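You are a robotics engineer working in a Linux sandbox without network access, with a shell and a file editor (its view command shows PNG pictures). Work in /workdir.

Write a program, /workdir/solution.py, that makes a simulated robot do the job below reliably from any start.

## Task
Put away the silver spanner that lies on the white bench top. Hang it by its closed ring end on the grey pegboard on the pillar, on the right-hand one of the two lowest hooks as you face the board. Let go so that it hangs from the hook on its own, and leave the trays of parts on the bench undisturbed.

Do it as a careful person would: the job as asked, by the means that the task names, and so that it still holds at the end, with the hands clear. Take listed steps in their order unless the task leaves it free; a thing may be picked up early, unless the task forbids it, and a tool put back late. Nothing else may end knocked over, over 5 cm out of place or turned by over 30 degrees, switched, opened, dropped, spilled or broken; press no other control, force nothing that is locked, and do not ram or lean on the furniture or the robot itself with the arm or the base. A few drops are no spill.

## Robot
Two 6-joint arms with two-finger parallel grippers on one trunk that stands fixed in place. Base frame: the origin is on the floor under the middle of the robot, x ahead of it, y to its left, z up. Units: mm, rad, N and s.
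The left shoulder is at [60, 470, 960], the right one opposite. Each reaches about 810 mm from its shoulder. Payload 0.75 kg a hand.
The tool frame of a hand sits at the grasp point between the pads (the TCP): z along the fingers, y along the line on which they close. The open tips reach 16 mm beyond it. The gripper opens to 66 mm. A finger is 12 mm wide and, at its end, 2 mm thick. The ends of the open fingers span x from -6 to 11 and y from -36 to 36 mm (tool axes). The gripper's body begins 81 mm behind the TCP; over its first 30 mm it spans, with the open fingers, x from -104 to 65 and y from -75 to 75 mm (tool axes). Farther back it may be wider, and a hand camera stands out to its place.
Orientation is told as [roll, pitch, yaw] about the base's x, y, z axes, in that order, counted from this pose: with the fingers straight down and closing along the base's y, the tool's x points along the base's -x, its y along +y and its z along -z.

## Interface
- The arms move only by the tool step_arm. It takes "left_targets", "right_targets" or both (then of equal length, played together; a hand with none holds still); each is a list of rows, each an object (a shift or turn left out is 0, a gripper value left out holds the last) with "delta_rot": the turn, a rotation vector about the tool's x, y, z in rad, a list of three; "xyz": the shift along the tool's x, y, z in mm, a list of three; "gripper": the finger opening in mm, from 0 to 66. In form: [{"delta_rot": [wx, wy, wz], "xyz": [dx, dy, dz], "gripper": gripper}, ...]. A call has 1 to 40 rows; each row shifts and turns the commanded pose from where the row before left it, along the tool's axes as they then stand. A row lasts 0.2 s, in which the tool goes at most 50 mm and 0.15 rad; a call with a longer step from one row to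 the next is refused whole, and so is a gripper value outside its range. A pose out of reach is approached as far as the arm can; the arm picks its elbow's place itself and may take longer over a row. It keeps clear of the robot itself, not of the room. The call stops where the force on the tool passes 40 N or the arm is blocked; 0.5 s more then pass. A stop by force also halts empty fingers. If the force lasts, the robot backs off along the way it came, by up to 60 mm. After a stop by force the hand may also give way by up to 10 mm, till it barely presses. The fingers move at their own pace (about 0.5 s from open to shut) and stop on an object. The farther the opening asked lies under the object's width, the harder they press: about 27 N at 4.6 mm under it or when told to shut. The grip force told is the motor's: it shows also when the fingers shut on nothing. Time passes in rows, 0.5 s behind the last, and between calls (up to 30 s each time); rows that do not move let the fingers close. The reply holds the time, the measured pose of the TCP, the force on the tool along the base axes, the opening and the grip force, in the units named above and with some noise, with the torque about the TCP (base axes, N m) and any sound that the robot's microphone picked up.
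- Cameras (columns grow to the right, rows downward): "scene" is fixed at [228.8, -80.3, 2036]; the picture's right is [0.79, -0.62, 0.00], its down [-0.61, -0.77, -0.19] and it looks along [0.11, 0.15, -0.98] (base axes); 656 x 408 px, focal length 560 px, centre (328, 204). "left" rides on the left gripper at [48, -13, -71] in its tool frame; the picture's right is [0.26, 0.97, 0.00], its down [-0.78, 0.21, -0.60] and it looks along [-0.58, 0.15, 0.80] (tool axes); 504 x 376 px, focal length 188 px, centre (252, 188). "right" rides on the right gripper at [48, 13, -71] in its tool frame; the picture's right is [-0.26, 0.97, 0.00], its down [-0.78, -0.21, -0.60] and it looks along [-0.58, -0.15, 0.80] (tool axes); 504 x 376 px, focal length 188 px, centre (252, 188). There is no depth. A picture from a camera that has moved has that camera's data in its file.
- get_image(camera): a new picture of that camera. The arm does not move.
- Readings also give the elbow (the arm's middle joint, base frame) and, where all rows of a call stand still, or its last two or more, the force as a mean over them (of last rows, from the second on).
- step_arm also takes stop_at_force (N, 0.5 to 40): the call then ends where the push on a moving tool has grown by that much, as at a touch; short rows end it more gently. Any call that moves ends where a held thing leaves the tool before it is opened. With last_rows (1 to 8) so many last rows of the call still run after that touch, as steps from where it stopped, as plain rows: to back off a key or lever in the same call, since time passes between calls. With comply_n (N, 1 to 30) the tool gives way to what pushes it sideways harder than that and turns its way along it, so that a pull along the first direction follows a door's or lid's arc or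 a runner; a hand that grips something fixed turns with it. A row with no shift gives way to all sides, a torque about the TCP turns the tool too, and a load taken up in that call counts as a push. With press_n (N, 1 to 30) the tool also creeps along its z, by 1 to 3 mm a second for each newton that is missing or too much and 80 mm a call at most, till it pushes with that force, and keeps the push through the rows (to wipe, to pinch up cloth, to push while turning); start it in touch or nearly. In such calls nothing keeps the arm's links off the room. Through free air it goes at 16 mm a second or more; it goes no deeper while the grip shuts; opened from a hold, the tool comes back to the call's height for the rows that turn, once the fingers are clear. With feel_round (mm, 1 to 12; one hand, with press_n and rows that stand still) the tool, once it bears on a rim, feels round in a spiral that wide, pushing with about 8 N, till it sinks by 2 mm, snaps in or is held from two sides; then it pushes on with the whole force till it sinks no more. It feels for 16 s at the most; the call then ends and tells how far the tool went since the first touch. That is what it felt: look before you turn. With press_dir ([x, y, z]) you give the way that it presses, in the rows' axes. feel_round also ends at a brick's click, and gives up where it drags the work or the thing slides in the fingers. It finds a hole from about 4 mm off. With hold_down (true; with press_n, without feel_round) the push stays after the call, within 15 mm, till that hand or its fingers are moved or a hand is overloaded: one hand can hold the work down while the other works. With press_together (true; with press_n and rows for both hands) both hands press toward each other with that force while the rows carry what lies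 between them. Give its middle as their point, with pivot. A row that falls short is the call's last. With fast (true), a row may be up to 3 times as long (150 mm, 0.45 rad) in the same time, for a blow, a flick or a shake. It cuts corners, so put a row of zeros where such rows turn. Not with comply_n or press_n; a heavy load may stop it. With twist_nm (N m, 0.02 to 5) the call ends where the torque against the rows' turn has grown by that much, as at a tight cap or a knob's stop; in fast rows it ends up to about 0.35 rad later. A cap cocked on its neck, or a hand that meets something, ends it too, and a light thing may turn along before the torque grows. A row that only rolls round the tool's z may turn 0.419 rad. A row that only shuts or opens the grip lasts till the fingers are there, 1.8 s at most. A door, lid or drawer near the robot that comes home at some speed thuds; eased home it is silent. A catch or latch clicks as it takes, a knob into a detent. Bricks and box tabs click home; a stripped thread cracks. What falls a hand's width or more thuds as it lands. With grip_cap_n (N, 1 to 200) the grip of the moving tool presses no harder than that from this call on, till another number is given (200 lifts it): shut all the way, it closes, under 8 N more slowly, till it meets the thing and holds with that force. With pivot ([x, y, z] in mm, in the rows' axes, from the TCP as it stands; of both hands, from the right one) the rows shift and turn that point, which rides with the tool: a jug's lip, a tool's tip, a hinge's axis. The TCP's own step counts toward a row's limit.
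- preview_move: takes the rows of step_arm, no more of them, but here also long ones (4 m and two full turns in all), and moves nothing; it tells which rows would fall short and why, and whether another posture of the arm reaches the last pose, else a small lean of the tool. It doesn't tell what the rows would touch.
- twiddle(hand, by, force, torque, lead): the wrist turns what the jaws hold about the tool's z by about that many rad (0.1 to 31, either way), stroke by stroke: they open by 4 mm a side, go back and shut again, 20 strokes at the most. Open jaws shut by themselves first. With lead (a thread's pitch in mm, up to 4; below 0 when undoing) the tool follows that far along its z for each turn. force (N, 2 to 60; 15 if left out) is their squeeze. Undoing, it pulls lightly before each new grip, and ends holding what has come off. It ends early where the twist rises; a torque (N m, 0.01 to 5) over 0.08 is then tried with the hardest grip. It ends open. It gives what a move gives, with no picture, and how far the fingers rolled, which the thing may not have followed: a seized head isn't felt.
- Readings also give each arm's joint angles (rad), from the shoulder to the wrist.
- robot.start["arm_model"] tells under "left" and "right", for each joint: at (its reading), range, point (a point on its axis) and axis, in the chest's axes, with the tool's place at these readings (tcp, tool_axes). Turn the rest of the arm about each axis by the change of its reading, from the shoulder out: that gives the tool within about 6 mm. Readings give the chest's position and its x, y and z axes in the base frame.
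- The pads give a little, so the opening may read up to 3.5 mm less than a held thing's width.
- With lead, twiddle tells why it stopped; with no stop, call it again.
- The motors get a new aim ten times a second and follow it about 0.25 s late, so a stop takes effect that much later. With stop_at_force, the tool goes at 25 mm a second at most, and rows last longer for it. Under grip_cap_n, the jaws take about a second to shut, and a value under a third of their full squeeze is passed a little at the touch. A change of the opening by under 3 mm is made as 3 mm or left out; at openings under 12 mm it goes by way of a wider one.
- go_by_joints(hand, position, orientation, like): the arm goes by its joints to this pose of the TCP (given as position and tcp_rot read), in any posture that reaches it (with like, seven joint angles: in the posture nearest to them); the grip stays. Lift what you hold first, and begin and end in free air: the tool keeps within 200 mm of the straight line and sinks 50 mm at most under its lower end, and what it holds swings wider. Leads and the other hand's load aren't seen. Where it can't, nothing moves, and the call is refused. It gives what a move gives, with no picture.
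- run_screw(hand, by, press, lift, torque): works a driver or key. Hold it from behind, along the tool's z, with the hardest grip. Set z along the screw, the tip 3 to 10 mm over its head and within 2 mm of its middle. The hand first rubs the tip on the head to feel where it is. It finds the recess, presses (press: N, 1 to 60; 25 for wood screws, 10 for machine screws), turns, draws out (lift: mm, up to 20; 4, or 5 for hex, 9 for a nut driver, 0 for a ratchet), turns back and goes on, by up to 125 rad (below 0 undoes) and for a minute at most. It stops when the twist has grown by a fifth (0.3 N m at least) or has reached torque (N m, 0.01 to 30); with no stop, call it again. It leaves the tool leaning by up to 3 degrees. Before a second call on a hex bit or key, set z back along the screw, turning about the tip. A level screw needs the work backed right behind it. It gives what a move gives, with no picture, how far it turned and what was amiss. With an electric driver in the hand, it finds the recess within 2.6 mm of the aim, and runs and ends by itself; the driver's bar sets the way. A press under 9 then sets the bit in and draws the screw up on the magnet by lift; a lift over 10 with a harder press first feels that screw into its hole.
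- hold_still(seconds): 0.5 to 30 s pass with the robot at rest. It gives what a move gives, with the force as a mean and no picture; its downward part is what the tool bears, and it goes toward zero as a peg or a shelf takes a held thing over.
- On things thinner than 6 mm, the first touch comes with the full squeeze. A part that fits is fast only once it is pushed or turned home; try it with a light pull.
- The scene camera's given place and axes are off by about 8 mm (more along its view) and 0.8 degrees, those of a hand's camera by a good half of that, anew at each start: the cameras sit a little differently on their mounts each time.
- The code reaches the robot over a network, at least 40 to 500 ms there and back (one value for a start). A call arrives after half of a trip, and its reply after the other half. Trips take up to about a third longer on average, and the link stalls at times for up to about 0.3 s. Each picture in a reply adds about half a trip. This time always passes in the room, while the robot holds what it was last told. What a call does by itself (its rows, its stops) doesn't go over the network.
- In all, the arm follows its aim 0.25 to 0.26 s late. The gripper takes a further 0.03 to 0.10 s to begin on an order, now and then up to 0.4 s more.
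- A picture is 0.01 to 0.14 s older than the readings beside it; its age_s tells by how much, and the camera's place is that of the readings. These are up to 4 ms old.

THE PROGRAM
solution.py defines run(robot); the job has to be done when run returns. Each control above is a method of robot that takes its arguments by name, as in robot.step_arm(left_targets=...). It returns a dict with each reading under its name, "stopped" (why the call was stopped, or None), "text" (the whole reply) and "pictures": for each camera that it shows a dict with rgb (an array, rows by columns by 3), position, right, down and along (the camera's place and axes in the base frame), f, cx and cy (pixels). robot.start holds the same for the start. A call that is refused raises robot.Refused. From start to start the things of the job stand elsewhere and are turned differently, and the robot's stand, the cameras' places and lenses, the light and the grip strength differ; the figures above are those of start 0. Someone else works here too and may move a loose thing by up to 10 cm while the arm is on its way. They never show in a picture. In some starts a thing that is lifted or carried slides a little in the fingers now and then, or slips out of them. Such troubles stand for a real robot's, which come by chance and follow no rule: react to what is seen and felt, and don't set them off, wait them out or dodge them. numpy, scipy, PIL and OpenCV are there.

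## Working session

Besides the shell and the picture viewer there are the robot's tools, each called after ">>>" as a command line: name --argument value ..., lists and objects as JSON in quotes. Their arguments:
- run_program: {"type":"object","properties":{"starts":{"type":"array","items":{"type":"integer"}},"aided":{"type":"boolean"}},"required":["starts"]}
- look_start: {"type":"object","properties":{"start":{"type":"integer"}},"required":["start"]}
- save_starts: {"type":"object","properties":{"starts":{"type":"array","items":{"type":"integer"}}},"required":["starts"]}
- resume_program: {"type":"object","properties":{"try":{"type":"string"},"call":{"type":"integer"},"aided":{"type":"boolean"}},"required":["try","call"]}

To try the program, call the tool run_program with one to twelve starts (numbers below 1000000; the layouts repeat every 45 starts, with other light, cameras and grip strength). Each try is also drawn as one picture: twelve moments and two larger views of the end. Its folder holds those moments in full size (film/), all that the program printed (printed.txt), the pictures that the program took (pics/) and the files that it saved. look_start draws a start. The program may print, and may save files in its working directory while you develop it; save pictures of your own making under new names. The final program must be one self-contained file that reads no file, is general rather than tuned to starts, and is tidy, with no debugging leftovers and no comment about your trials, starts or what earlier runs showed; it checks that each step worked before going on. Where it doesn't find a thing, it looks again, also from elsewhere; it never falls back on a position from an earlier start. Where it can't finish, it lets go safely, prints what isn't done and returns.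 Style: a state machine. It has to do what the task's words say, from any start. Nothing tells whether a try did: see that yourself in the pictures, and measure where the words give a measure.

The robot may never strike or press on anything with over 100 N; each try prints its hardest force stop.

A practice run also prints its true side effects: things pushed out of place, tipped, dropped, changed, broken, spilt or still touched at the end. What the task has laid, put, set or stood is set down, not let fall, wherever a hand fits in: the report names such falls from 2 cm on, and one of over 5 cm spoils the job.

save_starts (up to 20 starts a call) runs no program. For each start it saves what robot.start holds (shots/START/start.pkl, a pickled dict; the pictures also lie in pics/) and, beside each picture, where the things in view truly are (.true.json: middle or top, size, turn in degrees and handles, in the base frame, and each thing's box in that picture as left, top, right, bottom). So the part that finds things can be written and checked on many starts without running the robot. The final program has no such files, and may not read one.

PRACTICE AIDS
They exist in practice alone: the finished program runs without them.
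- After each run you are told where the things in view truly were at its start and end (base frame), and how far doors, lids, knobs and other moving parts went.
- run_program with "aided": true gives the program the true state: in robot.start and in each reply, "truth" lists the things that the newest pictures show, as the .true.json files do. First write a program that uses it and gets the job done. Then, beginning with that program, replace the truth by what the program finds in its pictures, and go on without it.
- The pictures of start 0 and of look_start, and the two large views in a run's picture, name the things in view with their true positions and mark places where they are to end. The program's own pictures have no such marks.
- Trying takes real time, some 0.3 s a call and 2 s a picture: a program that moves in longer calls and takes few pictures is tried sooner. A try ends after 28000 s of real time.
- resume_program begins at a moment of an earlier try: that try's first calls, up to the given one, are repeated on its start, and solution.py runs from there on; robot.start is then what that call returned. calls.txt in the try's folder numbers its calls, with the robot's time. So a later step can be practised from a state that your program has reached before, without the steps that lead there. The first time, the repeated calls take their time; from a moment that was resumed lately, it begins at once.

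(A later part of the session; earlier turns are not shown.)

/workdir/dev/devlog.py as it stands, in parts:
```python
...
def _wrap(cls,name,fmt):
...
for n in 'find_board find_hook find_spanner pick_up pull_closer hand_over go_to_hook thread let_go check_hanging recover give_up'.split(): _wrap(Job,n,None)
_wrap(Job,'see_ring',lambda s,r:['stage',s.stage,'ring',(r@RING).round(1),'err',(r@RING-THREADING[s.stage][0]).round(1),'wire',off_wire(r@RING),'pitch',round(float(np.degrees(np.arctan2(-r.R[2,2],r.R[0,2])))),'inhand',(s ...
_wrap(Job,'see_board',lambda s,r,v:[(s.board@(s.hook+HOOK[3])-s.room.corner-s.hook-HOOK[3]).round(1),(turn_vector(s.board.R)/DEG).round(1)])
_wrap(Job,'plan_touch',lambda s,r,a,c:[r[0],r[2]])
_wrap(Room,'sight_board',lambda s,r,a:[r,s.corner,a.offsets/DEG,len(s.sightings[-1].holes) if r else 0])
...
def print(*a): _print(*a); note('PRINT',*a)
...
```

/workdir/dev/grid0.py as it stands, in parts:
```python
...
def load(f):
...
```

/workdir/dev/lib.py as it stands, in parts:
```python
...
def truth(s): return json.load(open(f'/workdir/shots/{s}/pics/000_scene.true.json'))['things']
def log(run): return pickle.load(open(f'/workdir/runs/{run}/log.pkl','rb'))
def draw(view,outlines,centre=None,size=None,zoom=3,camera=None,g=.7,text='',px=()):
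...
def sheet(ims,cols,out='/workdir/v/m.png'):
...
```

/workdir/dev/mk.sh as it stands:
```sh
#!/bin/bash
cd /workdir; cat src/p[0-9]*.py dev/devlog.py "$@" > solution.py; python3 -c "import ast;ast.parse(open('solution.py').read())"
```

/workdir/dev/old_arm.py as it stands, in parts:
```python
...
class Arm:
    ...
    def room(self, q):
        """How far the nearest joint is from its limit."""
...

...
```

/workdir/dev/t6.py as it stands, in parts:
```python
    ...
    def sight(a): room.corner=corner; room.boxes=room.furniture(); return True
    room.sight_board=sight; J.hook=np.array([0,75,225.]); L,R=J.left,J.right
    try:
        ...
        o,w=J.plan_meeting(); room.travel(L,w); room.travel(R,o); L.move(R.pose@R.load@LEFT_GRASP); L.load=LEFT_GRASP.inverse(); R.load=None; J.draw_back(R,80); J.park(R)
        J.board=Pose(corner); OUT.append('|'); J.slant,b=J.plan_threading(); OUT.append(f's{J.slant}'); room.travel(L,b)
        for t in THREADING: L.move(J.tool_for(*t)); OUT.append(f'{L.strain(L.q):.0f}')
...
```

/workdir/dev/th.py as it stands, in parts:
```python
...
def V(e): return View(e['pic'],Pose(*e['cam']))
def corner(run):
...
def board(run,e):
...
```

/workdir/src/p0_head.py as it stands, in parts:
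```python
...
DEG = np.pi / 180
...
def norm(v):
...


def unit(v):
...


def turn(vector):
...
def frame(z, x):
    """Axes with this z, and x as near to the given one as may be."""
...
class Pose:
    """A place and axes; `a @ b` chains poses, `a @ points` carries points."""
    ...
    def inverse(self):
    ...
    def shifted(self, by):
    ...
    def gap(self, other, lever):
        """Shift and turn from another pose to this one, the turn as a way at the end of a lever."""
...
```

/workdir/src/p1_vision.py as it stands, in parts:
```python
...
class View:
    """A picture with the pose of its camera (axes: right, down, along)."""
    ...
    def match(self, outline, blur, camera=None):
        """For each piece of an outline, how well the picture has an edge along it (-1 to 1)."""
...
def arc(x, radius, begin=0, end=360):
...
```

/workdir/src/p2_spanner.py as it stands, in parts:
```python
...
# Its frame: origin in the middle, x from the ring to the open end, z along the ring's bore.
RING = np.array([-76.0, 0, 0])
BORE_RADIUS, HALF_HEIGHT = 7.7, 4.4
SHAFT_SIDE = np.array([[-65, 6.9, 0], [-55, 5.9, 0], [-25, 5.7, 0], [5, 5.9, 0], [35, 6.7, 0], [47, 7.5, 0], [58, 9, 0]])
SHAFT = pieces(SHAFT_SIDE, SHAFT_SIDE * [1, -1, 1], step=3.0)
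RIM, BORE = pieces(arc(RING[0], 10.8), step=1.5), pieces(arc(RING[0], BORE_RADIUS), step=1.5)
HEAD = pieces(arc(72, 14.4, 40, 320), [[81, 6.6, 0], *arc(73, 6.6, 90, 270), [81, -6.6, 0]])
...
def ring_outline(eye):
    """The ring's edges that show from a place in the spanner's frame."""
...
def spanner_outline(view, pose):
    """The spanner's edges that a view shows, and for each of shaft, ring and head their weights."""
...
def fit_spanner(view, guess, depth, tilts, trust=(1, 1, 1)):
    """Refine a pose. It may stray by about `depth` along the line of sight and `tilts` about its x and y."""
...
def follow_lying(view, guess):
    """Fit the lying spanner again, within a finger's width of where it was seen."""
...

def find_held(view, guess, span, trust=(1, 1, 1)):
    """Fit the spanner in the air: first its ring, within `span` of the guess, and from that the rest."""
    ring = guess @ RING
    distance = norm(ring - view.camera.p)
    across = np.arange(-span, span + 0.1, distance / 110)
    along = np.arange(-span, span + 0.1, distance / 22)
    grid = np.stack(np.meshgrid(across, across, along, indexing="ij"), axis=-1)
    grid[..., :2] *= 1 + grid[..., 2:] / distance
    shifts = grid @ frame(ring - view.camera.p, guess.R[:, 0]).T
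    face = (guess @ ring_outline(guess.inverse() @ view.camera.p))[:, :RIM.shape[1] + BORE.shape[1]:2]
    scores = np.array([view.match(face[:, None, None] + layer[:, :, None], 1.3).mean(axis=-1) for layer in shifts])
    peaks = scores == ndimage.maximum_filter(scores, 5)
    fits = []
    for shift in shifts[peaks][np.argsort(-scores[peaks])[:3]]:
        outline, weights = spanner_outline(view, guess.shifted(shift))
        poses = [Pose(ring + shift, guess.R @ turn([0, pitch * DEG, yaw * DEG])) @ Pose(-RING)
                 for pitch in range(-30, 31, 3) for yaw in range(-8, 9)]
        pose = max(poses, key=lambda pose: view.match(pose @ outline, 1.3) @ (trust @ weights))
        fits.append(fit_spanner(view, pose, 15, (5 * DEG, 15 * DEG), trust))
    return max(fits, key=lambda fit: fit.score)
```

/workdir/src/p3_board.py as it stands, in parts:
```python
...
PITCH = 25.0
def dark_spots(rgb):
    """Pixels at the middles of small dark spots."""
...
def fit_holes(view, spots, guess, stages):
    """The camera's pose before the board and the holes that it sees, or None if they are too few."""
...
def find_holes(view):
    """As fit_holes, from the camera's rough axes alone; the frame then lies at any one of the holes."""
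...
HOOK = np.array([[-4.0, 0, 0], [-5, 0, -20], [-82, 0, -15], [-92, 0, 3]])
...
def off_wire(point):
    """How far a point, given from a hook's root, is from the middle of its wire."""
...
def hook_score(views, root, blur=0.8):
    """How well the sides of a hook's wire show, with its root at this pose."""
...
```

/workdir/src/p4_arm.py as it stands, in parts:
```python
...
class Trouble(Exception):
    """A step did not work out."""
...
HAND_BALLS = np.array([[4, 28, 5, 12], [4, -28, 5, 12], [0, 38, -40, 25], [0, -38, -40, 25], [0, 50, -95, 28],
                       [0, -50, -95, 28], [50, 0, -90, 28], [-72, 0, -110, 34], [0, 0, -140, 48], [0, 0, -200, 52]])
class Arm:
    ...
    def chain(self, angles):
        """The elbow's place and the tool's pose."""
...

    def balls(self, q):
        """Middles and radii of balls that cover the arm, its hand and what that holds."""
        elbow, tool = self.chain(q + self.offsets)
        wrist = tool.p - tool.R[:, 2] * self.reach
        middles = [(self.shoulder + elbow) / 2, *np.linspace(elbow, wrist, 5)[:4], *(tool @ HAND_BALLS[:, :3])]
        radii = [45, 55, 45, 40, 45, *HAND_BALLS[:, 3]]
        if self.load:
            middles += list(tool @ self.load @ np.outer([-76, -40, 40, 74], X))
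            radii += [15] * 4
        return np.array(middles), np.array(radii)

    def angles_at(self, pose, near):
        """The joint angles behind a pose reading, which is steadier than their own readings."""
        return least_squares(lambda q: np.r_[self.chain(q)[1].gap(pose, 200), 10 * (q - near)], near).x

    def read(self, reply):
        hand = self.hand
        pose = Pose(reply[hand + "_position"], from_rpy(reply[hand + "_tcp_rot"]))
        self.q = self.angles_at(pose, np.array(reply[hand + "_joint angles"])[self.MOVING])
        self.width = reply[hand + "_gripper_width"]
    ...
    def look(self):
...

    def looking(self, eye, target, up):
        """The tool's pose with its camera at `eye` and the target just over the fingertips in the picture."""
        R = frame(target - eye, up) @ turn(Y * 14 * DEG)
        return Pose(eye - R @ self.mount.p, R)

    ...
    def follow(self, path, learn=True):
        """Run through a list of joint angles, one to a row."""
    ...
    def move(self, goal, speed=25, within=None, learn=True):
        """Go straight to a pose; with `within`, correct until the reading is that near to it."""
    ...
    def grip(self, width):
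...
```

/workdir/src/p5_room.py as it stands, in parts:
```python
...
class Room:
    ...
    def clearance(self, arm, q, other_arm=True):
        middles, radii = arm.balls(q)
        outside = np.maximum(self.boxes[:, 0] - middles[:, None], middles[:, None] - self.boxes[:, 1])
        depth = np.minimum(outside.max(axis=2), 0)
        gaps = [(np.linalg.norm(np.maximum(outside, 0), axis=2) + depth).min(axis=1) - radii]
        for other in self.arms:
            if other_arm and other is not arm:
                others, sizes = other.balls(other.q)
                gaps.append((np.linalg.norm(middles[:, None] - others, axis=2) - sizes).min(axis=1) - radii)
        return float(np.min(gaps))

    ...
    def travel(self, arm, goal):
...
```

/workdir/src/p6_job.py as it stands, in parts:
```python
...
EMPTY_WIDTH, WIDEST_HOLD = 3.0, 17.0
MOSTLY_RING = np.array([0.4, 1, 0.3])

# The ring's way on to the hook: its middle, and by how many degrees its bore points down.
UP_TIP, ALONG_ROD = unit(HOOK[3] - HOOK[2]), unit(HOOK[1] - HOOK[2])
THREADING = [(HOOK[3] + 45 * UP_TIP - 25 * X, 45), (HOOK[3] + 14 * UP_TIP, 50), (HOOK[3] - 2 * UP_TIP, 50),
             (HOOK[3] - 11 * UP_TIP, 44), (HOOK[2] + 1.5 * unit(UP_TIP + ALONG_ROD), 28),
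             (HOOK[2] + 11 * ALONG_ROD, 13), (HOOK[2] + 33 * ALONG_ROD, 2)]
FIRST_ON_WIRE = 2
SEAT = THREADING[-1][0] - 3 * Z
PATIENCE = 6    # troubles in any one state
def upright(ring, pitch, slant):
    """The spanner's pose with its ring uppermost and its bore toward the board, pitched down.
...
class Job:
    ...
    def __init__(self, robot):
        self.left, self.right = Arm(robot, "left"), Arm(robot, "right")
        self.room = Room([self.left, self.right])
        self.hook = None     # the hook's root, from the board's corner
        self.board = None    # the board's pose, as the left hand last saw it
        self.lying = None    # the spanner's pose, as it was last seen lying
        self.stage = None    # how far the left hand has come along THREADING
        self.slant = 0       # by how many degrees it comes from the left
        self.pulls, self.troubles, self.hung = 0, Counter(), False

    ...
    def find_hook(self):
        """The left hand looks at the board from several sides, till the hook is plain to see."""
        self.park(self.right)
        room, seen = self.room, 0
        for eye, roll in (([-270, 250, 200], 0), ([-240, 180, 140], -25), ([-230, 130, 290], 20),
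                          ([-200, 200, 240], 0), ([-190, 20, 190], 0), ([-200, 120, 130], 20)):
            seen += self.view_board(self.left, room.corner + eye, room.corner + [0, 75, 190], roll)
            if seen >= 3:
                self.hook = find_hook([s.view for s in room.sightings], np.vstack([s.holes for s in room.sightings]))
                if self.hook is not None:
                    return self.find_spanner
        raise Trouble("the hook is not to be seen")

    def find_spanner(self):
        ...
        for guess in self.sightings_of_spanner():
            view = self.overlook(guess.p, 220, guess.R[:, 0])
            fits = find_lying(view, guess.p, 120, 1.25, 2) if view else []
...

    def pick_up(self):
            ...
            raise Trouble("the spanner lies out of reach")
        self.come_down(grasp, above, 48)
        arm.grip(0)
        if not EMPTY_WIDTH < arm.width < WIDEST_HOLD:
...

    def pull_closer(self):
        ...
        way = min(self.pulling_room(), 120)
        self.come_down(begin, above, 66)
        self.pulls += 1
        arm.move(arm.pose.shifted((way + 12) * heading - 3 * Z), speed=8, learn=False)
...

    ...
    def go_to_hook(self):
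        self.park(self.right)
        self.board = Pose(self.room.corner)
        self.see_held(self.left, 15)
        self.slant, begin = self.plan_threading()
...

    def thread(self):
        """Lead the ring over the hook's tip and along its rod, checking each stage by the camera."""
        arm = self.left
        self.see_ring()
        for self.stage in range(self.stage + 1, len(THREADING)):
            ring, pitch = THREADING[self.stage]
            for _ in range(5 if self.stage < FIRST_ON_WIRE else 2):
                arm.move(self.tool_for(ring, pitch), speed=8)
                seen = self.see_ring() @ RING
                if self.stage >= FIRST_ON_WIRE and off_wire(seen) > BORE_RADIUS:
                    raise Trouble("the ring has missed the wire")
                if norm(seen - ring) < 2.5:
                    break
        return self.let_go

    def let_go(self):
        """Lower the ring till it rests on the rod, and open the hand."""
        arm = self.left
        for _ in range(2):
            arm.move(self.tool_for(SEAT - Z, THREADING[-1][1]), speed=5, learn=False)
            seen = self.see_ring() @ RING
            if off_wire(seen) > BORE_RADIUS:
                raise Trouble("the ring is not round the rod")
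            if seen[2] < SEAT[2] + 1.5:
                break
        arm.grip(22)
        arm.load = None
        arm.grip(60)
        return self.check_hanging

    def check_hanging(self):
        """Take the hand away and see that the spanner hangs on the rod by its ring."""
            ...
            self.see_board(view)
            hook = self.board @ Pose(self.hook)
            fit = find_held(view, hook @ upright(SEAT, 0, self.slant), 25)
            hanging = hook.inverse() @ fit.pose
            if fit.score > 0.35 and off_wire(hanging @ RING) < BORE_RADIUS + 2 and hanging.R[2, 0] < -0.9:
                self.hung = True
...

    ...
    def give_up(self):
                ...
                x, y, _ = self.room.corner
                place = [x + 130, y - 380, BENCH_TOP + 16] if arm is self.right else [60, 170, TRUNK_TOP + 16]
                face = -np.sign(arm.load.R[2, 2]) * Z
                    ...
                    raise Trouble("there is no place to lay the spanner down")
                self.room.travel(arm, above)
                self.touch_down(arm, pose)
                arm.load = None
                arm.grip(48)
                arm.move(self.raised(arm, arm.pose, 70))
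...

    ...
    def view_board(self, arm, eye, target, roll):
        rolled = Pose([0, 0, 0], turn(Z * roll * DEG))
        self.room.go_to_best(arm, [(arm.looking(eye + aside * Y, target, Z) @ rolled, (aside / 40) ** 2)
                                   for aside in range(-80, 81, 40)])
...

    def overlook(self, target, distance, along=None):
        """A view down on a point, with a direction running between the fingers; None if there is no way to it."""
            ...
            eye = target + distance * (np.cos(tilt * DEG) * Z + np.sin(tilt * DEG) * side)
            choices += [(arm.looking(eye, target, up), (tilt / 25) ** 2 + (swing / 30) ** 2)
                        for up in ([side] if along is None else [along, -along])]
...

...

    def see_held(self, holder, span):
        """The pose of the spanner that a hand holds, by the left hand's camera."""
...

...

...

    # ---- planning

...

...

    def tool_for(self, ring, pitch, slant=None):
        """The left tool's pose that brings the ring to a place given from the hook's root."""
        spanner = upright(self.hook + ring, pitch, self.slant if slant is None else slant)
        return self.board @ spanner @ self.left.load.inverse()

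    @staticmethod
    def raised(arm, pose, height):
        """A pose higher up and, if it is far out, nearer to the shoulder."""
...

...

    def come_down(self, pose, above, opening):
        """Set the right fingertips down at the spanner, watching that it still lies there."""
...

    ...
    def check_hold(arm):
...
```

View /workdir/v/m.png

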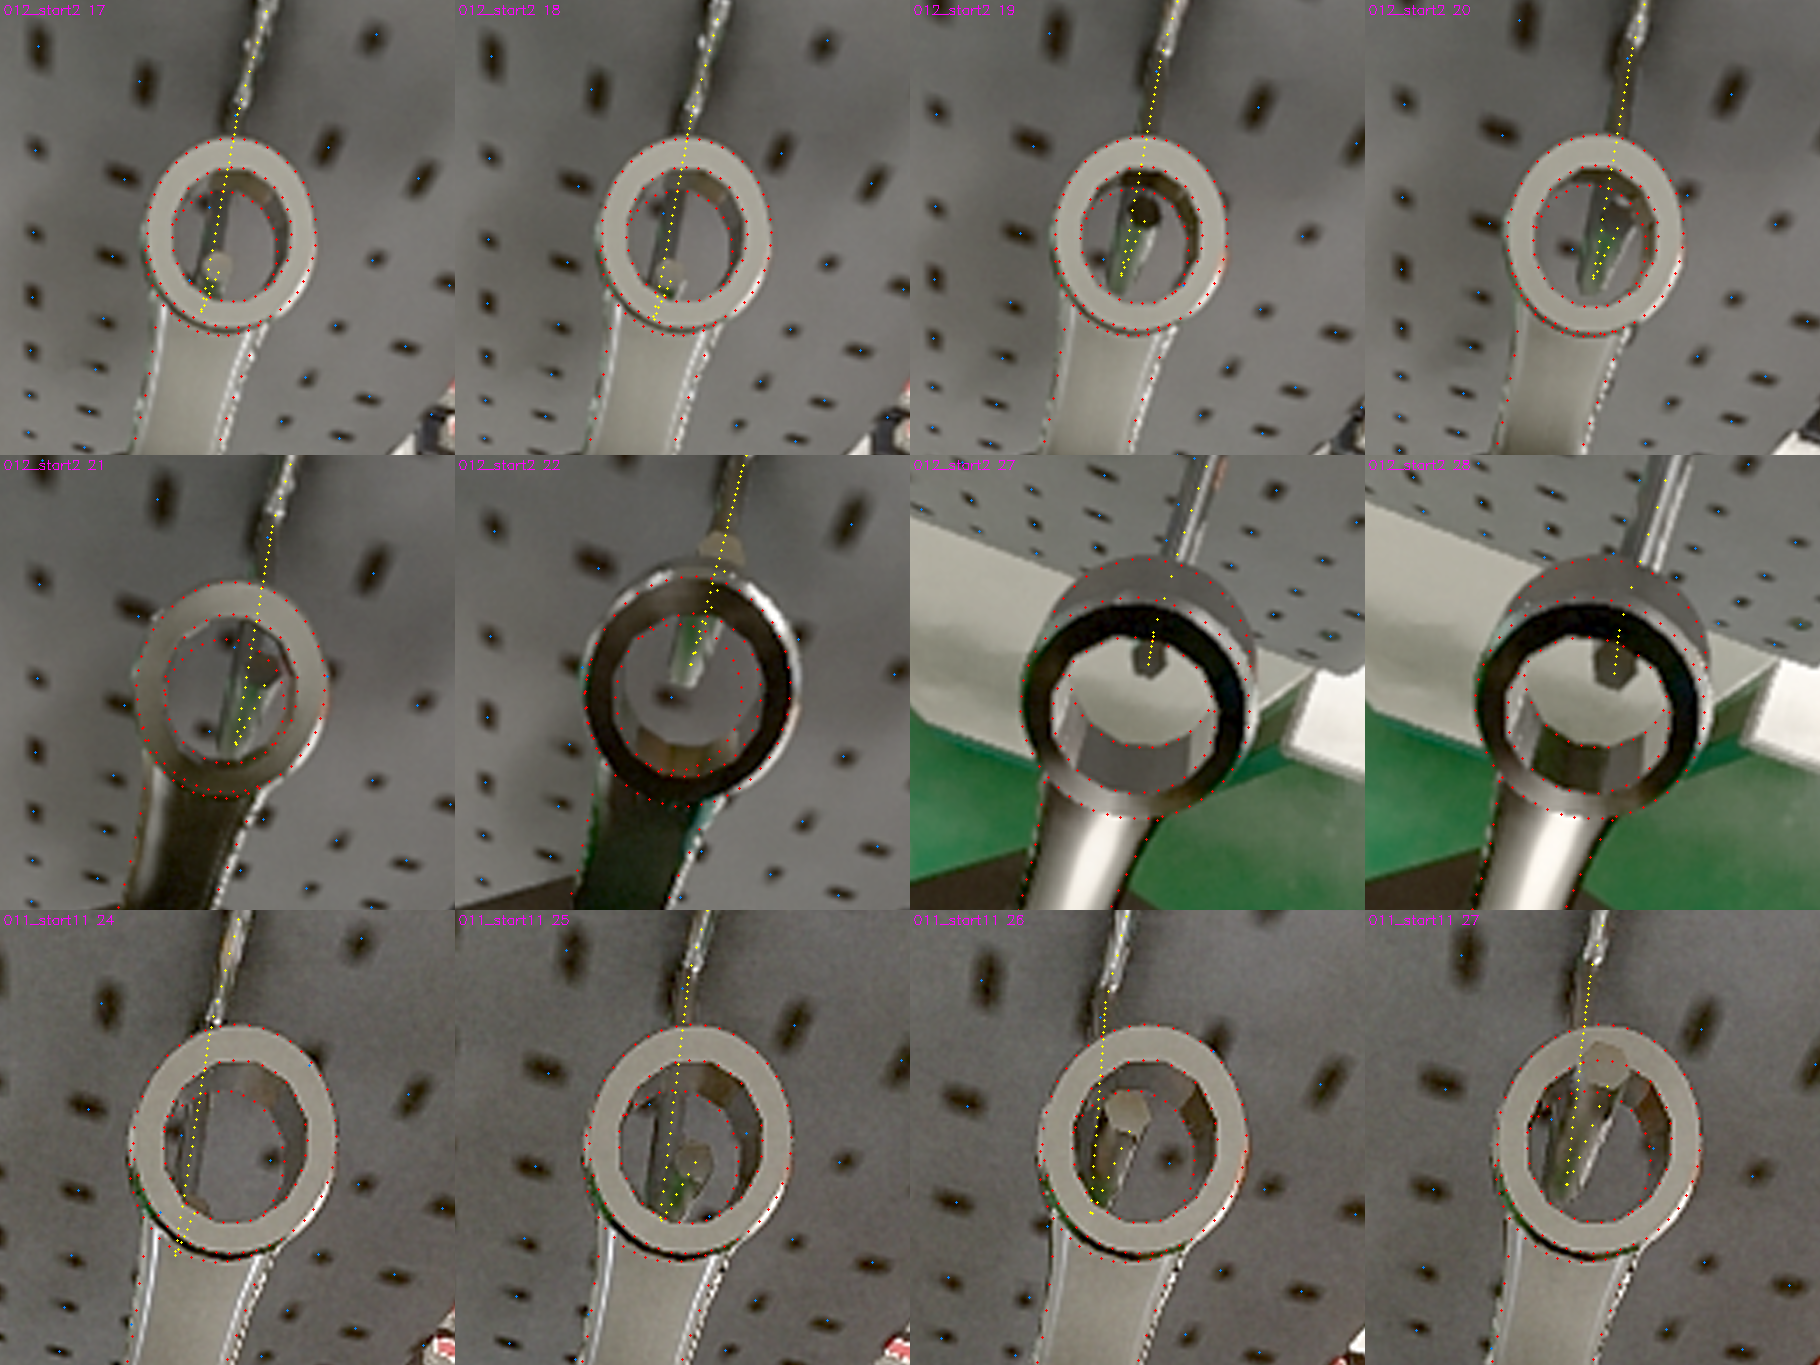

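```bash
cd /workdir && cat > dev/bias.py <<'EOF'
__name__='x'
exec(open('dev/th.py').read())
rows=[]
for run in sys.argv[1:]:
    s=int(run.split('start')[1])%45; h=np.array({t['name']:t for t in truth(s)}['bottom right pegboard hook']['top'])
    out=[]
    for i,e in enumerate(log(run)):
        if e['tag'] not in('thread','let_go','check_hanging') or 'fits' not in e or not e['sp']: continue
        b=board(run,e)
        if not b or e['fits'][-1][2]<.55: continue
        B=(b[0]@Pose([0,75,225])).inverse(); S=B@Pose(*e['fits'][-1][:2]); cam=B@e['cam'][0]
        t=e['sp']['tilt']; t=180-t if (t>90)!=(S.R[2,2]<0) and abs(t-90)>0 and e['tag']=='xx' else t
        pe=np.degrees(np.arcsin(-S.R[2,2])); pt=(t-90)
        if 'flip' not in dir() or not out: flip=np.sign(pt*pe)
        pt*=flip
        R=turn(unit(np.cross(Z,S.R[:,2]))*(pt-pe)*DEG)@S.R
        ring=S@RING; mid=np.array(e['sp']['centre'])-h
        out.append((mid-ring,R[:,0],unit(ring-cam),norm(ring-cam),pt,pe,e['tag']=='check_hanging'))
    rows.append((run,out))
allr=[o for r,out in rows for o in out if not o[6]]
A=np.vstack([np.column_stack([np.eye(3),o[1],o[2]]) for o in allr]); y=np.concatenate([o[0] for o in allr])
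x=np.linalg.lstsq(A,y,rcond=None)[0]; print('root-top',x[:3],'L',x[3],'true ring is further along sight by',x[4],'rms',(A@x-y).std())
for run,out in rows:
    r=np.array([o[0]-x[:3]-x[3]*o[1]-x[4]*o[2] for o in out if not o[6]]); print(run,len(r),r.mean(0),r.std(0),'pitch est-true',np.mean([o[5]-o[4] for o in out]).round(1),np.std([o[5]-o[4] for o in out]).round(1),'hang',[ (o[0]-x[:3]-x[3]*o[1]).round(1) for o in out if o[6]])
EOF
python3 dev/bias.py 011_start11 011_start0 012_start{28,6,13,2,14}
```

```text
root-top [56.27  0.21 15.38] L 77.16967193116861 true ring is further along sight by -4.951471013539359 rms 1.019303164354103
011_start11 13 [ 0.76 -1.33 -0.12] [0.74 0.44 0.69] pitch est-true 1.9 0.4 hang [array([-4.2, -0.6, -1.8])]
011_start0 13 [ 0.08 -0.1  -0.03] [0.58 0.75 0.41] pitch est-true 2.2 0.3 hang [array([-3.7, -0. , -2.2])]
012_start28 12 [-0.25 -0.23  0.07] [0.48 0.47 0.55] pitch est-true 1.7 0.7 hang []
012_start6 11 [-0.35 -1.12  0.18] [1.06 0.5  0.62] pitch est-true 2.0 0.6 hang [array([-2.8,  0.8, -1.7])]
012_start13 15 [-0.08  1.72  0.22] [0.66 0.85 0.97] pitch est-true -5.6 3.3 hang [array([-7.9,  1.1, -1. ])]
012_start2 24 [-0.1   0.35 -0.  ] [0.75 2.06 0.7 ] pitch est-true 1.2 1.8 hang [array([-17.3,   3.4,   6.9])]
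012_start14 17 [-0.02 -0.03 -0.23] [0.62 0.48 0.45] pitch est-true 2.2 0.4 hang []
```

```bash
cd /workdir && cat > dev/t7.py <<'EOF'
__name__='x'
exec(open('dev/th.py').read())
ims=[]
run='012_start13'; e=log(run)[21]; v=V(e); sp=dark_spots(v.rgb); g=Pose(corner(run)).inverse()@v.camera
cam=g
for st in [(11,330),(7,330),(4,450),(3,450)]:
    f=fit_holes(v,sp,cam,[st]); print(st,f and (len(f[1]),f[0].gap(g,57)))
    if f: cam=f[0]
grid=np.array([[0,y,z] for y in range(0,330,25) for z in range(0,400,25)])
ims.append(draw(v,[Pose(corner(run))@grid],px=sp,zoom=1.2))
e=log(run)[23]; v=V(e); b=board(run,e); print(len(b[1])); ims.append(draw(v,[b[0]@b[1]],px=dark_spots(v.rgb),zoom=1.2))
e=log(run)[30]; v=V(e); S=Pose(*e['fits'][-1][:2]); ims.append(draw(v,[S@spanner_outline(v,S)[0]],zoom=1.2))
Lg=log('012_start28')
for i in (7,8,9,10,11,12,13,14,17):
    e=Lg[i]; v=V(e); S=Pose(*e['fits'][0][:2]); ims.append(draw(v,[S@spanner_outline(v,S)[0]],zoom=1.2,g=1.3,text=str(i)))
sheet(ims,3)
EOF
python3 dev/t7.py
```

```text
(11, 330) (50, array([ 5.52,  7.07, -0.73, -1.03,  0.8 , -0.57]))
(7, 330) None
(4, 450) None
(3, 450) None
117
```

View /workdir/v/m.png

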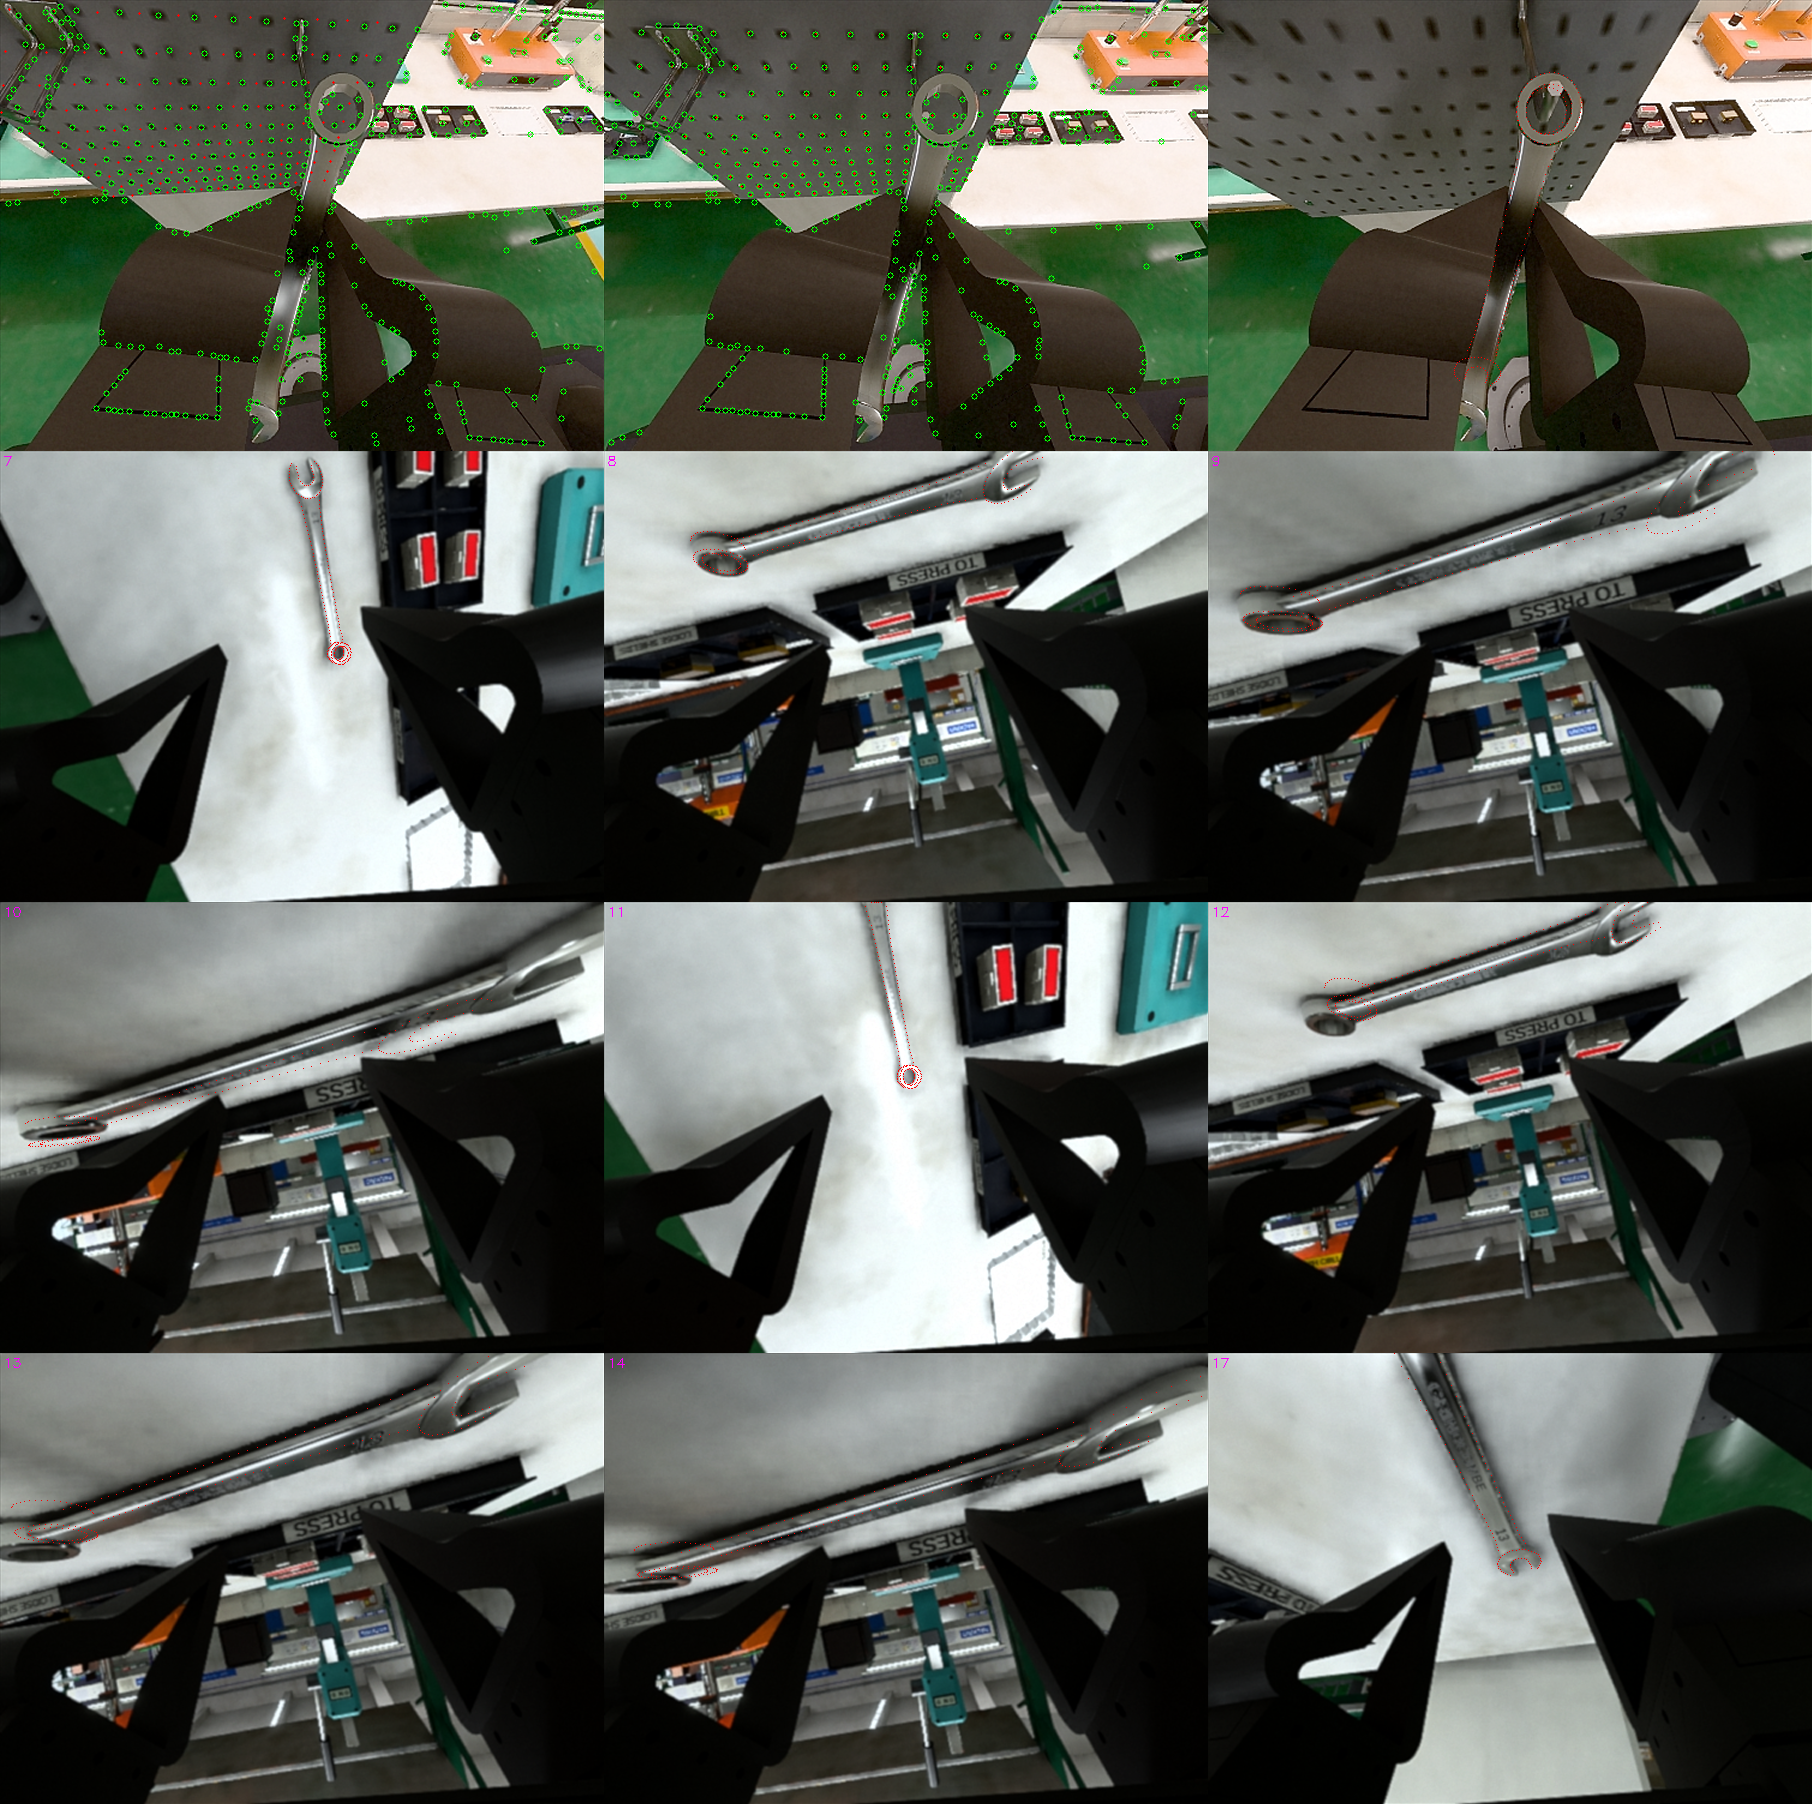

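```bash
cd /workdir && python3 - <<'EOF'
def rep(a,b,n=1):
    global s
    assert s.count(a)>=1,a
    s=s.replace(a,b) if n==0 else s.replace(a,b,n)
p='/workdir/src/p2_spanner.py'; s=open(p).read()
rep("RING = np.array([-76.0, 0, 0])\nBORE_RADIUS, HALF_HEIGHT = 7.7, 4.4","RING = np.array([-76.7, 0, 0])\nBORE_RADIUS, HALF_HEIGHT = 7.3, 4.1")
rep("arc(RING[0], 10.8)","arc(RING[0], 10.2)")
a=s.index("def find_held(")
s=s[:a]+'''def find_held(view, guess, span, pivot=None):
    """Fit the spanner in the air: first its ring, within `span` of the guess, and from that the rest.

    If the camera's own hand holds it, the fingers hide much, but the shaft runs through the `pivot` between them.
    """
    ring = guess @ RING
    distance = norm(ring - view.camera.p)
    across = np.arange(-span, span + 0.1, distance / 110)
    along = np.arange(-span, span + 0.1, distance / 22)
    grid = np.stack(np.meshgrid(across, across, along, indexing="ij"), axis=-1)
    grid[..., :2] *= 1 + grid[..., 2:] / distance
    shifts = grid @ frame(ring - view.camera.p, guess.R[:, 0]).T
    face = (guess @ ring_outline(guess.inverse() @ view.camera.p))[:, :RIM.shape[1] + BORE.shape[1]:2]
    scores = np.array([view.match(face[:, None, None] + layer[:, :, None], 1.3).mean(axis=-1) for layer in shifts])
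    peaks = scores == ndimage.maximum_filter(scores, 5)
    fits = []
    for shift in shifts[peaks][np.argsort(-scores[peaks])[:3]]:
        pose = guess.shifted(shift)
        if pivot is None:
            outline, weights = spanner_outline(view, pose)
            poses = [swung(pose, pitch * DEG, yaw * DEG) for pitch in range(-30, 31, 3) for yaw in range(-8, 9)]
            pose = max(poses, key=lambda pose: view.match(pose @ outline, 1.3) @ weights.sum(axis=0))
            fits.append(fit_spanner(view, pose, 15, (5 * DEG, 15 * DEG)))
        else:
            fit = fit_spanner(view, through(pose, pivot), 15, (3 * DEG, 1.5 * DEG), trust=(0.4, 1, 0.1))
            fits.append(fit._replace(pose=through(fit.pose, pivot)))
    return max(fits, key=lambda fit: fit.score)


def swung(pose, pitch, yaw=0.0):
    """The spanner turned about its ring."""
    return pose @ Pose(RING, turn([0, pitch, yaw])) @ Pose(-RING)


def through(pose, point):
    """The spanner pitched about its ring so that its shaft runs level with a point."""
    x, _, z = pose.inverse() @ point - RING
    return swung(pose, -np.arctan2(z, x))
'''
open(p,'w').write(s)
EOF
cat > dev/t8.py <<'EOF'
__name__='x'
exec(open('dev/th.py').read())
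for run in sys.argv[1:]:
    for i,e in enumerate(log(run)):
        if e['tag']=='thread' and log(run)[i-1]['tag']=='go_to_hook':
            v=V(e); t=time.time(); f=find_holes(v); t=time.time()-t
            root=corner(run)+[0,75,225]
            d=(v.camera.p-f[0].p-root); sh=np.round(d/25)*[0,25,25]; cam=f[0].shifted(sh)
            v2=View(e['pic'],cam)
            print(run,i,len(f[1]),round(t,1),(v.camera.p-root-cam.p),np.array([hook_score([v2],Pose([0,y,z])) for y in (-25,0,25) for z in (-25,0,25)]))
EOF
python3 dev/t8.py 011_start11 011_start0 012_start{28,6,13,2,14}
```

```text
011_start11 22 108 0.2 [ 2.25 -3.73  0.39] [-0.06 -0.08  0.05  0.32  0.16  0.04 -0.15 -0.1   0.03]
011_start0 18 105 0.2 [ 0.25 -1.29 -0.64] [-0.06 -0.03  0.15  0.35  0.16  0.   -0.15 -0.11  0.02]
012_start28 23 103 0.1 [ 0.3  -2.61 -1.1 ] [-0.14 -0.09 -0.01  0.22  0.35  0.13 -0.15 -0.09 -0.01]
012_start6 20 71 0.2 [ 1.9  -2.07 -1.18] [ 0.19  0.12 -0.03  0.02  0.58  0.22 -0.16 -0.05 -0.06]
012_start13 21 115 0.2 [-1.52 -6.22 -1.01] [-0.04 -0.13 -0.07  0.11  0.47  0.09 -0.19 -0.07 -0.09]
012_start13 23 117 0.1 [-2.66 -3.81 -3.49] [-0.1  -0.02 -0.    0.34  0.37  0.18 -0.21 -0.1  -0.05]
012_start2 15 108 0.1 [-0.22 -3.13  0.81] [ 0.06  0.16  0.05  0.3   0.18 -0.01 -0.13 -0.08  0.01]
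012_start2 24 83 0.1 [ 1.83 -3.03  0.64] [ 0.04  0.04 -0.06  0.07  0.29  0.26  0.02  0.01  0.03]
012_start2 39 85 0.1 [ 2.   -2.3   0.12] [-0.03  0.02  0.    0.11  0.48  0.    0.01 -0.   -0.  ]
012_start14 24 108 0.1 [ 0.88 -3.35  1.42] [-0.14 -0.08  0.01  0.29  0.38  0.12 -0.16 -0.11  0.01]
```

```bash
cd /workdir && python3 - <<'EOF'
def rep(a,b,n=1):
    global s
    assert s.count(a)>=1,a
    s=s.replace(a,b) if n==0 else s.replace(a,b,n)
def cut(a,b,new):
    global s
    i=s.index(a); j=s.index(b,i); s=s[:i]+new+s[j:]
p='/workdir/src/p6_job.py'; s=open(p).read()
rep("MOSTLY_RING = np.array([0.4, 1, 0.3])\n","")
cut("THREADING = [","SEAT = ",'''THREADING = [(HOOK[3] + 42 * UP_TIP - 20 * X, 50), (HOOK[3] + 24 * UP_TIP, 54), (HOOK[3] + 11 * UP_TIP, 54),
             (HOOK[3] + 3 * UP_TIP, 54), (HOOK[3] - 4 * UP_TIP, 54), (HOOK[3] - 12 * UP_TIP, 47),
             (HOOK[2] + unit(UP_TIP + ALONG_ROD), 29), (HOOK[2] + 11 * ALONG_ROD, 12), (HOOK[2] + 33 * ALONG_ROD, 2)]
OVER_TIP = 2    # the last stage before the ring meets the wire
''')
rep("SEAT = THREADING[-1][0] - 3 * Z","SEAT = THREADING[-1][0] - 3.4 * Z")
rep('''        self.hook = None     # the hook's root, from the board's corner
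        self.board = None    # the board's pose, as the left hand last saw it
''','''        self.hook = None     # the pose of the hook's root, as the left hand last saw it
''')
rep('''                self.hook = find_hook([s.view for s in room.sightings], np.vstack([s.holes for s in room.sightings]))
                if self.hook is not None:
''','''                root = find_hook([s.view for s in room.sightings], np.vstack([s.holes for s in room.sightings]))
                if root is not None:
                    self.hook = Pose(room.corner + root)
''')
rep("self.overlook(guess.p, 220, guess.R[:, 0])","self.overlook(guess.p, 235, guess.R[:, 0])")
rep("choices += [(arm.looking(eye, target, up), ","choices += [(arm.looking(eye, target, up, 14 if along is None else 21), ")
rep("arm.looking(eye + aside * Y, target, Z)","arm.looking(eye + aside * Y, target, Z, 14)")
rep("        self.come_down(grasp, above, 48)\n","        self.come_down(grasp, above)\n")
rep('''        self.come_down(begin, above, 66)
''','''        self.room.travel(arm, above)
        arm.move(begin.shifted(25 * Z), speed=10, within=3)
        self.touch_down(arm, begin, 17)
''')
rep("        self.board = Pose(self.room.corner)\n","")
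cut("    def thread(self):","    def check_hanging",'''    def thread(self):
        """Lead the ring over the hook's tip and along its rod, checking each stage by the camera."""
        self.see_ring()
        for self.stage in range(1, len(THREADING)):
            ring, pitch = THREADING[self.stage]
            for _ in range(7 if self.stage == OVER_TIP else 2):
                self.left.move(self.tool_for(ring, pitch), speed=7, learn=self.stage <= OVER_TIP)
                miss = self.see_ring() - ring
                if self.stage > OVER_TIP and (norm(miss) > 7 or pitch > 50 and miss @ UP_TIP > 4):
                    raise Trouble("the ring has caught on the hook")
                if norm(np.cross(miss, UP_TIP)) < (1.4 if self.stage == OVER_TIP else 2.5) and norm(miss) < 3.5:
                    break
        return self.let_go

    def let_go(self):
        """Lower the ring till the rod is seen to bear it, ease off, and open the hand."""
        arm = self.left
        arm.move(self.tool_for(SEAT - 5 * Z, THREADING[-1][1]), speed=4, learn=False)
        ring = self.see_ring()
        if off_wire(ring) > 6.5:
            raise Trouble("the rod does not bear the ring")
        arm.follow([arm.q], learn=False)
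        arm.grip(22)
        arm.load = None
        arm.grip(60)
        return self.check_hanging

''')
rep('''            hook = self.board @ Pose(self.hook)
            fit = find_held(view, hook @ upright(SEAT, 0, self.slant), 25)
            hanging = hook.inverse() @ fit.pose
''','''            fit = find_held(view, self.hook @ upright(SEAT, 0, self.slant), 25)
            hanging = self.hook.inverse() @ fit.pose
''')
rep("self.touch_down(arm, pose)\n","self.touch_down(arm, pose, 17)\n")
rep("BENCH_TOP + 16]","BENCH_TOP + 8]"); rep("TRUNK_TOP + 16]","TRUNK_TOP + 16]")
cut("    def see_held(","    # ---- planning",'''    def see_held(self, holder, span, view=None):
        """The pose of the spanner that a hand holds, by the left hand's camera."""
        self.check_hold(holder)
        view, guess, pivot = view or self.left.look(), holder.pose @ holder.load, None
        if holder is self.left:
            pivot = guess @ (holder.load.inverse().p * X)
        fit = find_held(view, guess, span, pivot)
        if fit.score < 0.5:
            fit = max(fit, find_held(view, guess, span + 20, pivot), key=lambda fit: fit.score)
        if min(fit.score, fit.ring) < 0.33:
            raise Trouble(f"the spanner is not to be seen in the {holder.hand} hand")
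        holder.load = holder.pose.inverse() @ fit.pose
        return fit.pose

    def see_board(self, view):
        """Correct the hook's pose by the board's holes in a view of the left hand."""
        fit = find_holes(view)
        if fit is None:
            raise Trouble("the board's holes do not show")
        board = view.camera @ fit[0].inverse()
        self.hook = board @ Pose(np.round((board.inverse() @ self.hook.p) / PITCH) * [0, PITCH, PITCH])

    def see_ring(self):
        """Where the ring of the spanner in the left hand is, from the hook's root."""
        view = self.left.look()
        self.see_board(view)
        return self.hook.inverse() @ self.see_held(self.left, 10, view) @ RING

''')
rep('''        spanner = upright(self.hook + ring, pitch, self.slant if slant is None else slant)
        return self.board @ spanner @ self.left.load.inverse()
''','''        return self.hook @ upright(ring, pitch, self.slant if slant is None else slant) @ self.left.load.inverse()
''')
cut("    def come_down(","    @staticmethod\n    def draw_back",'''    def come_down(self, pose, above):
        """Set the right fingertips down astride the spanner, steering by the camera."""
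        arm, hold = self.right, self.lying.inverse() @ pose
        arm.grip(48)
        self.room.travel(arm, above)
        self.see_lying()
        arm.move((self.lying @ hold).shifted(22 * Z), speed=10, within=3)
        self.see_lying()
        self.touch_down(arm, self.lying @ hold, 8)
        self.see_lying()
        if norm((self.lying @ hold).p - arm.pose.p) > 12:
            raise Trouble("the fingertips have not come down astride the spanner")

    @staticmethod
    def touch_down(arm, pose, start):
        """Lower the hand in small steps, from a height over a pose, till it stops following; then ease off."""
        for height in range(start, -25, -3):
            before = arm.pose.p[2]
            arm.move(pose.shifted(height * Z), speed=5, learn=False)
            if arm.pose.p[2] > max(pose.p[2] + height + 3.5, before - 1.2):
                arm.follow([arm.q], learn=False)
                return
        raise Trouble(f"the {arm.hand} hand finds no ground")

''')
rep("    def see_held(",'''    def see_lying(self):
        fit = follow_lying(self.right.look(), self.lying)
        if fit.score < 0.38:
            raise Trouble("the spanner is no longer where it lay")
        self.lying = fit.pose

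    def see_held(''')
open(p,'w').write(s)

p='/workdir/src/p4_arm.py'; s=open(p).read()
rep('''    def looking(self, eye, target, up):
        """The tool's pose with its camera at `eye` and the target just over the fingertips in the picture."""
        R = frame(target - eye, up) @ turn(Y * 14 * DEG)
''','''    def looking(self, eye, target, up, dip):
        """The tool's pose with its camera at `eye` and the target some degrees under the line of the fingers."""
        R = frame(target - eye, up) @ turn(Y * dip * DEG)
''')
cut("    def balls(self, q):","    def angles_at",'''    def balls(self, q):
        """Middles and radii of balls that cover the arm, from the upper arm to the hand and what that holds."""
        elbow, tool = self.chain(q + self.offsets)
        wrist = tool.p - tool.R[:, 2] * self.reach
        middles = [(self.shoulder + elbow) / 2, *np.linspace(elbow, wrist, 5)[:4], *(tool @ HAND_BALLS[:, :3])]
        radii = [45, 55, 45, 40, 45, *HAND_BALLS[:, 3]]
        if self.load:
            middles += list(tool @ self.load @ np.outer([-76, -40, 40, 74], X))
            radii += [15] * 4
        return np.array(middles), np.array(radii)

    def own_clearance(self, q, middles, radii):
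        """How far the hand keeps from the arm's base and upper arm, and the wrist from above the shoulder."""
        own = np.array([self.shoulder - 50 * Z, self.shoulder, (self.shoulder + middles[0]) / 2, middles[0]])
        gaps = cdist(middles[5:], own) - radii[5:, None] - [85, 65, 45, 45]
        ahead = (turn(Y * q[1]) @ self.upper)[0] + self.fore * np.sin(q[1] + q[2])
        return min(gaps.min(), ahead - 45)

''')
open(p,'w').write(s)
p='/workdir/src/p5_room.py'; s=open(p).read()
rep("        return float(np.min(gaps))","        return min(float(np.min(gaps)), arm.own_clearance(q, middles, radii))")
open(p,'w').write(s)
p='/workdir/dev/t6.py'; s=open(p).read()
rep("J.hook=np.array([0,75,225.])","J.hook=Pose(corner+[0,75,225.])"); rep("J.board=Pose(corner); ",""); open(p,'w').write(s)
p='/workdir/dev/devlog.py'; s=open(p).read()
cut("_wrap(Job,'see_ring'","_wrap(Job,'plan_touch'",'''_wrap(Job,'see_ring',lambda s,r:['stage',s.stage,'err',(r-THREADING[s.stage][0]).round(1),'aside',norm(np.cross(r-THREADING[s.stage][0],UP_TIP)),'wire',off_wire(r),'inhand',(s.left.load@RING).round(1),s.left.load.R[:,0],'drift',(s.hook@HOOK[3]-s.room.corner-[0,75,225]-HOOK[3]).round(1)])
''')
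open(p,'w').write(s)
EOF
python3 dev/t6.py; dev/mk.sh
```

```text
16 (229, 141) r3c0(3s) r1c1 r1c0 r1c0 TROUBLE there is no free way for the left arm rows 86
16 (229, 41) r3c0(3s) r1c0 r1c0 r1c0 l3c0(7s) l1c0 l1c1 | l2c0 r1c0 r1c0 G1 r1c0 l1c0 r3c0 r1c0 | s12 l2c16 0 0 0 0 0 0 0 0 0 11 rows 456
16 (279, 91) r3c0(3s) r1c0 r1c0 r1c0 l3c0(4s) l1c0 l1c1 | l1c0 r1c0 r1c0 G1 r1c0 l1c0 r2c0 r1c0 | s4 l2c16 0 0 0 0 0 0 0 0 0 0 rows 427
16 (279, 191) r3c0(3s) r1c0 r1c0 r1c0 TROUBLE there is no free way for the left arm rows 86
0 (329, 41) r3c0(2s) r1c0 r1c0 r1c0 l2c0 l1c0 l1c0 | l2c0 r1c0 r1c0 G0 r1c0 l1c0 r2c0 r1c0 | s8 l2c16 0 0 0 0 0 0 0 0 0 0 rows 392
6 [429.0, 41.0] r3c0(4s) r1c0 r1c1 r1c0 l2c0 l1c0 l1c0 | l1c0 r1c0 r1c0 G1 r1c0 l1c0 r2c0 r1c0 | s12 l1c16 0 0 0 0 0 0 0 0 0 0 rows 475
13 [479.0, 91.0] r3c0(3s) r1c0 r1c0 r1c0 l2c0 l1c0 l2c0 | l1c0 r1c0 r1c0 G19 P2/94 G2 r1c0 l1c0 r2c0 r1c0 | s8 l1c16 0 0 0 0 0 0 0 0 0 0 rows 456
0 (479, 41) r3c0(3s) r1c0 r1c0 r1c0 l2c0 l1c0 l2c0 | l1c0 r1c0 r1c0 G3 r1c0 l1c0 r1c0 r2c0 | s12 l1c16 0 2 1 0 0 0 0 0 0 0 rows 447
```

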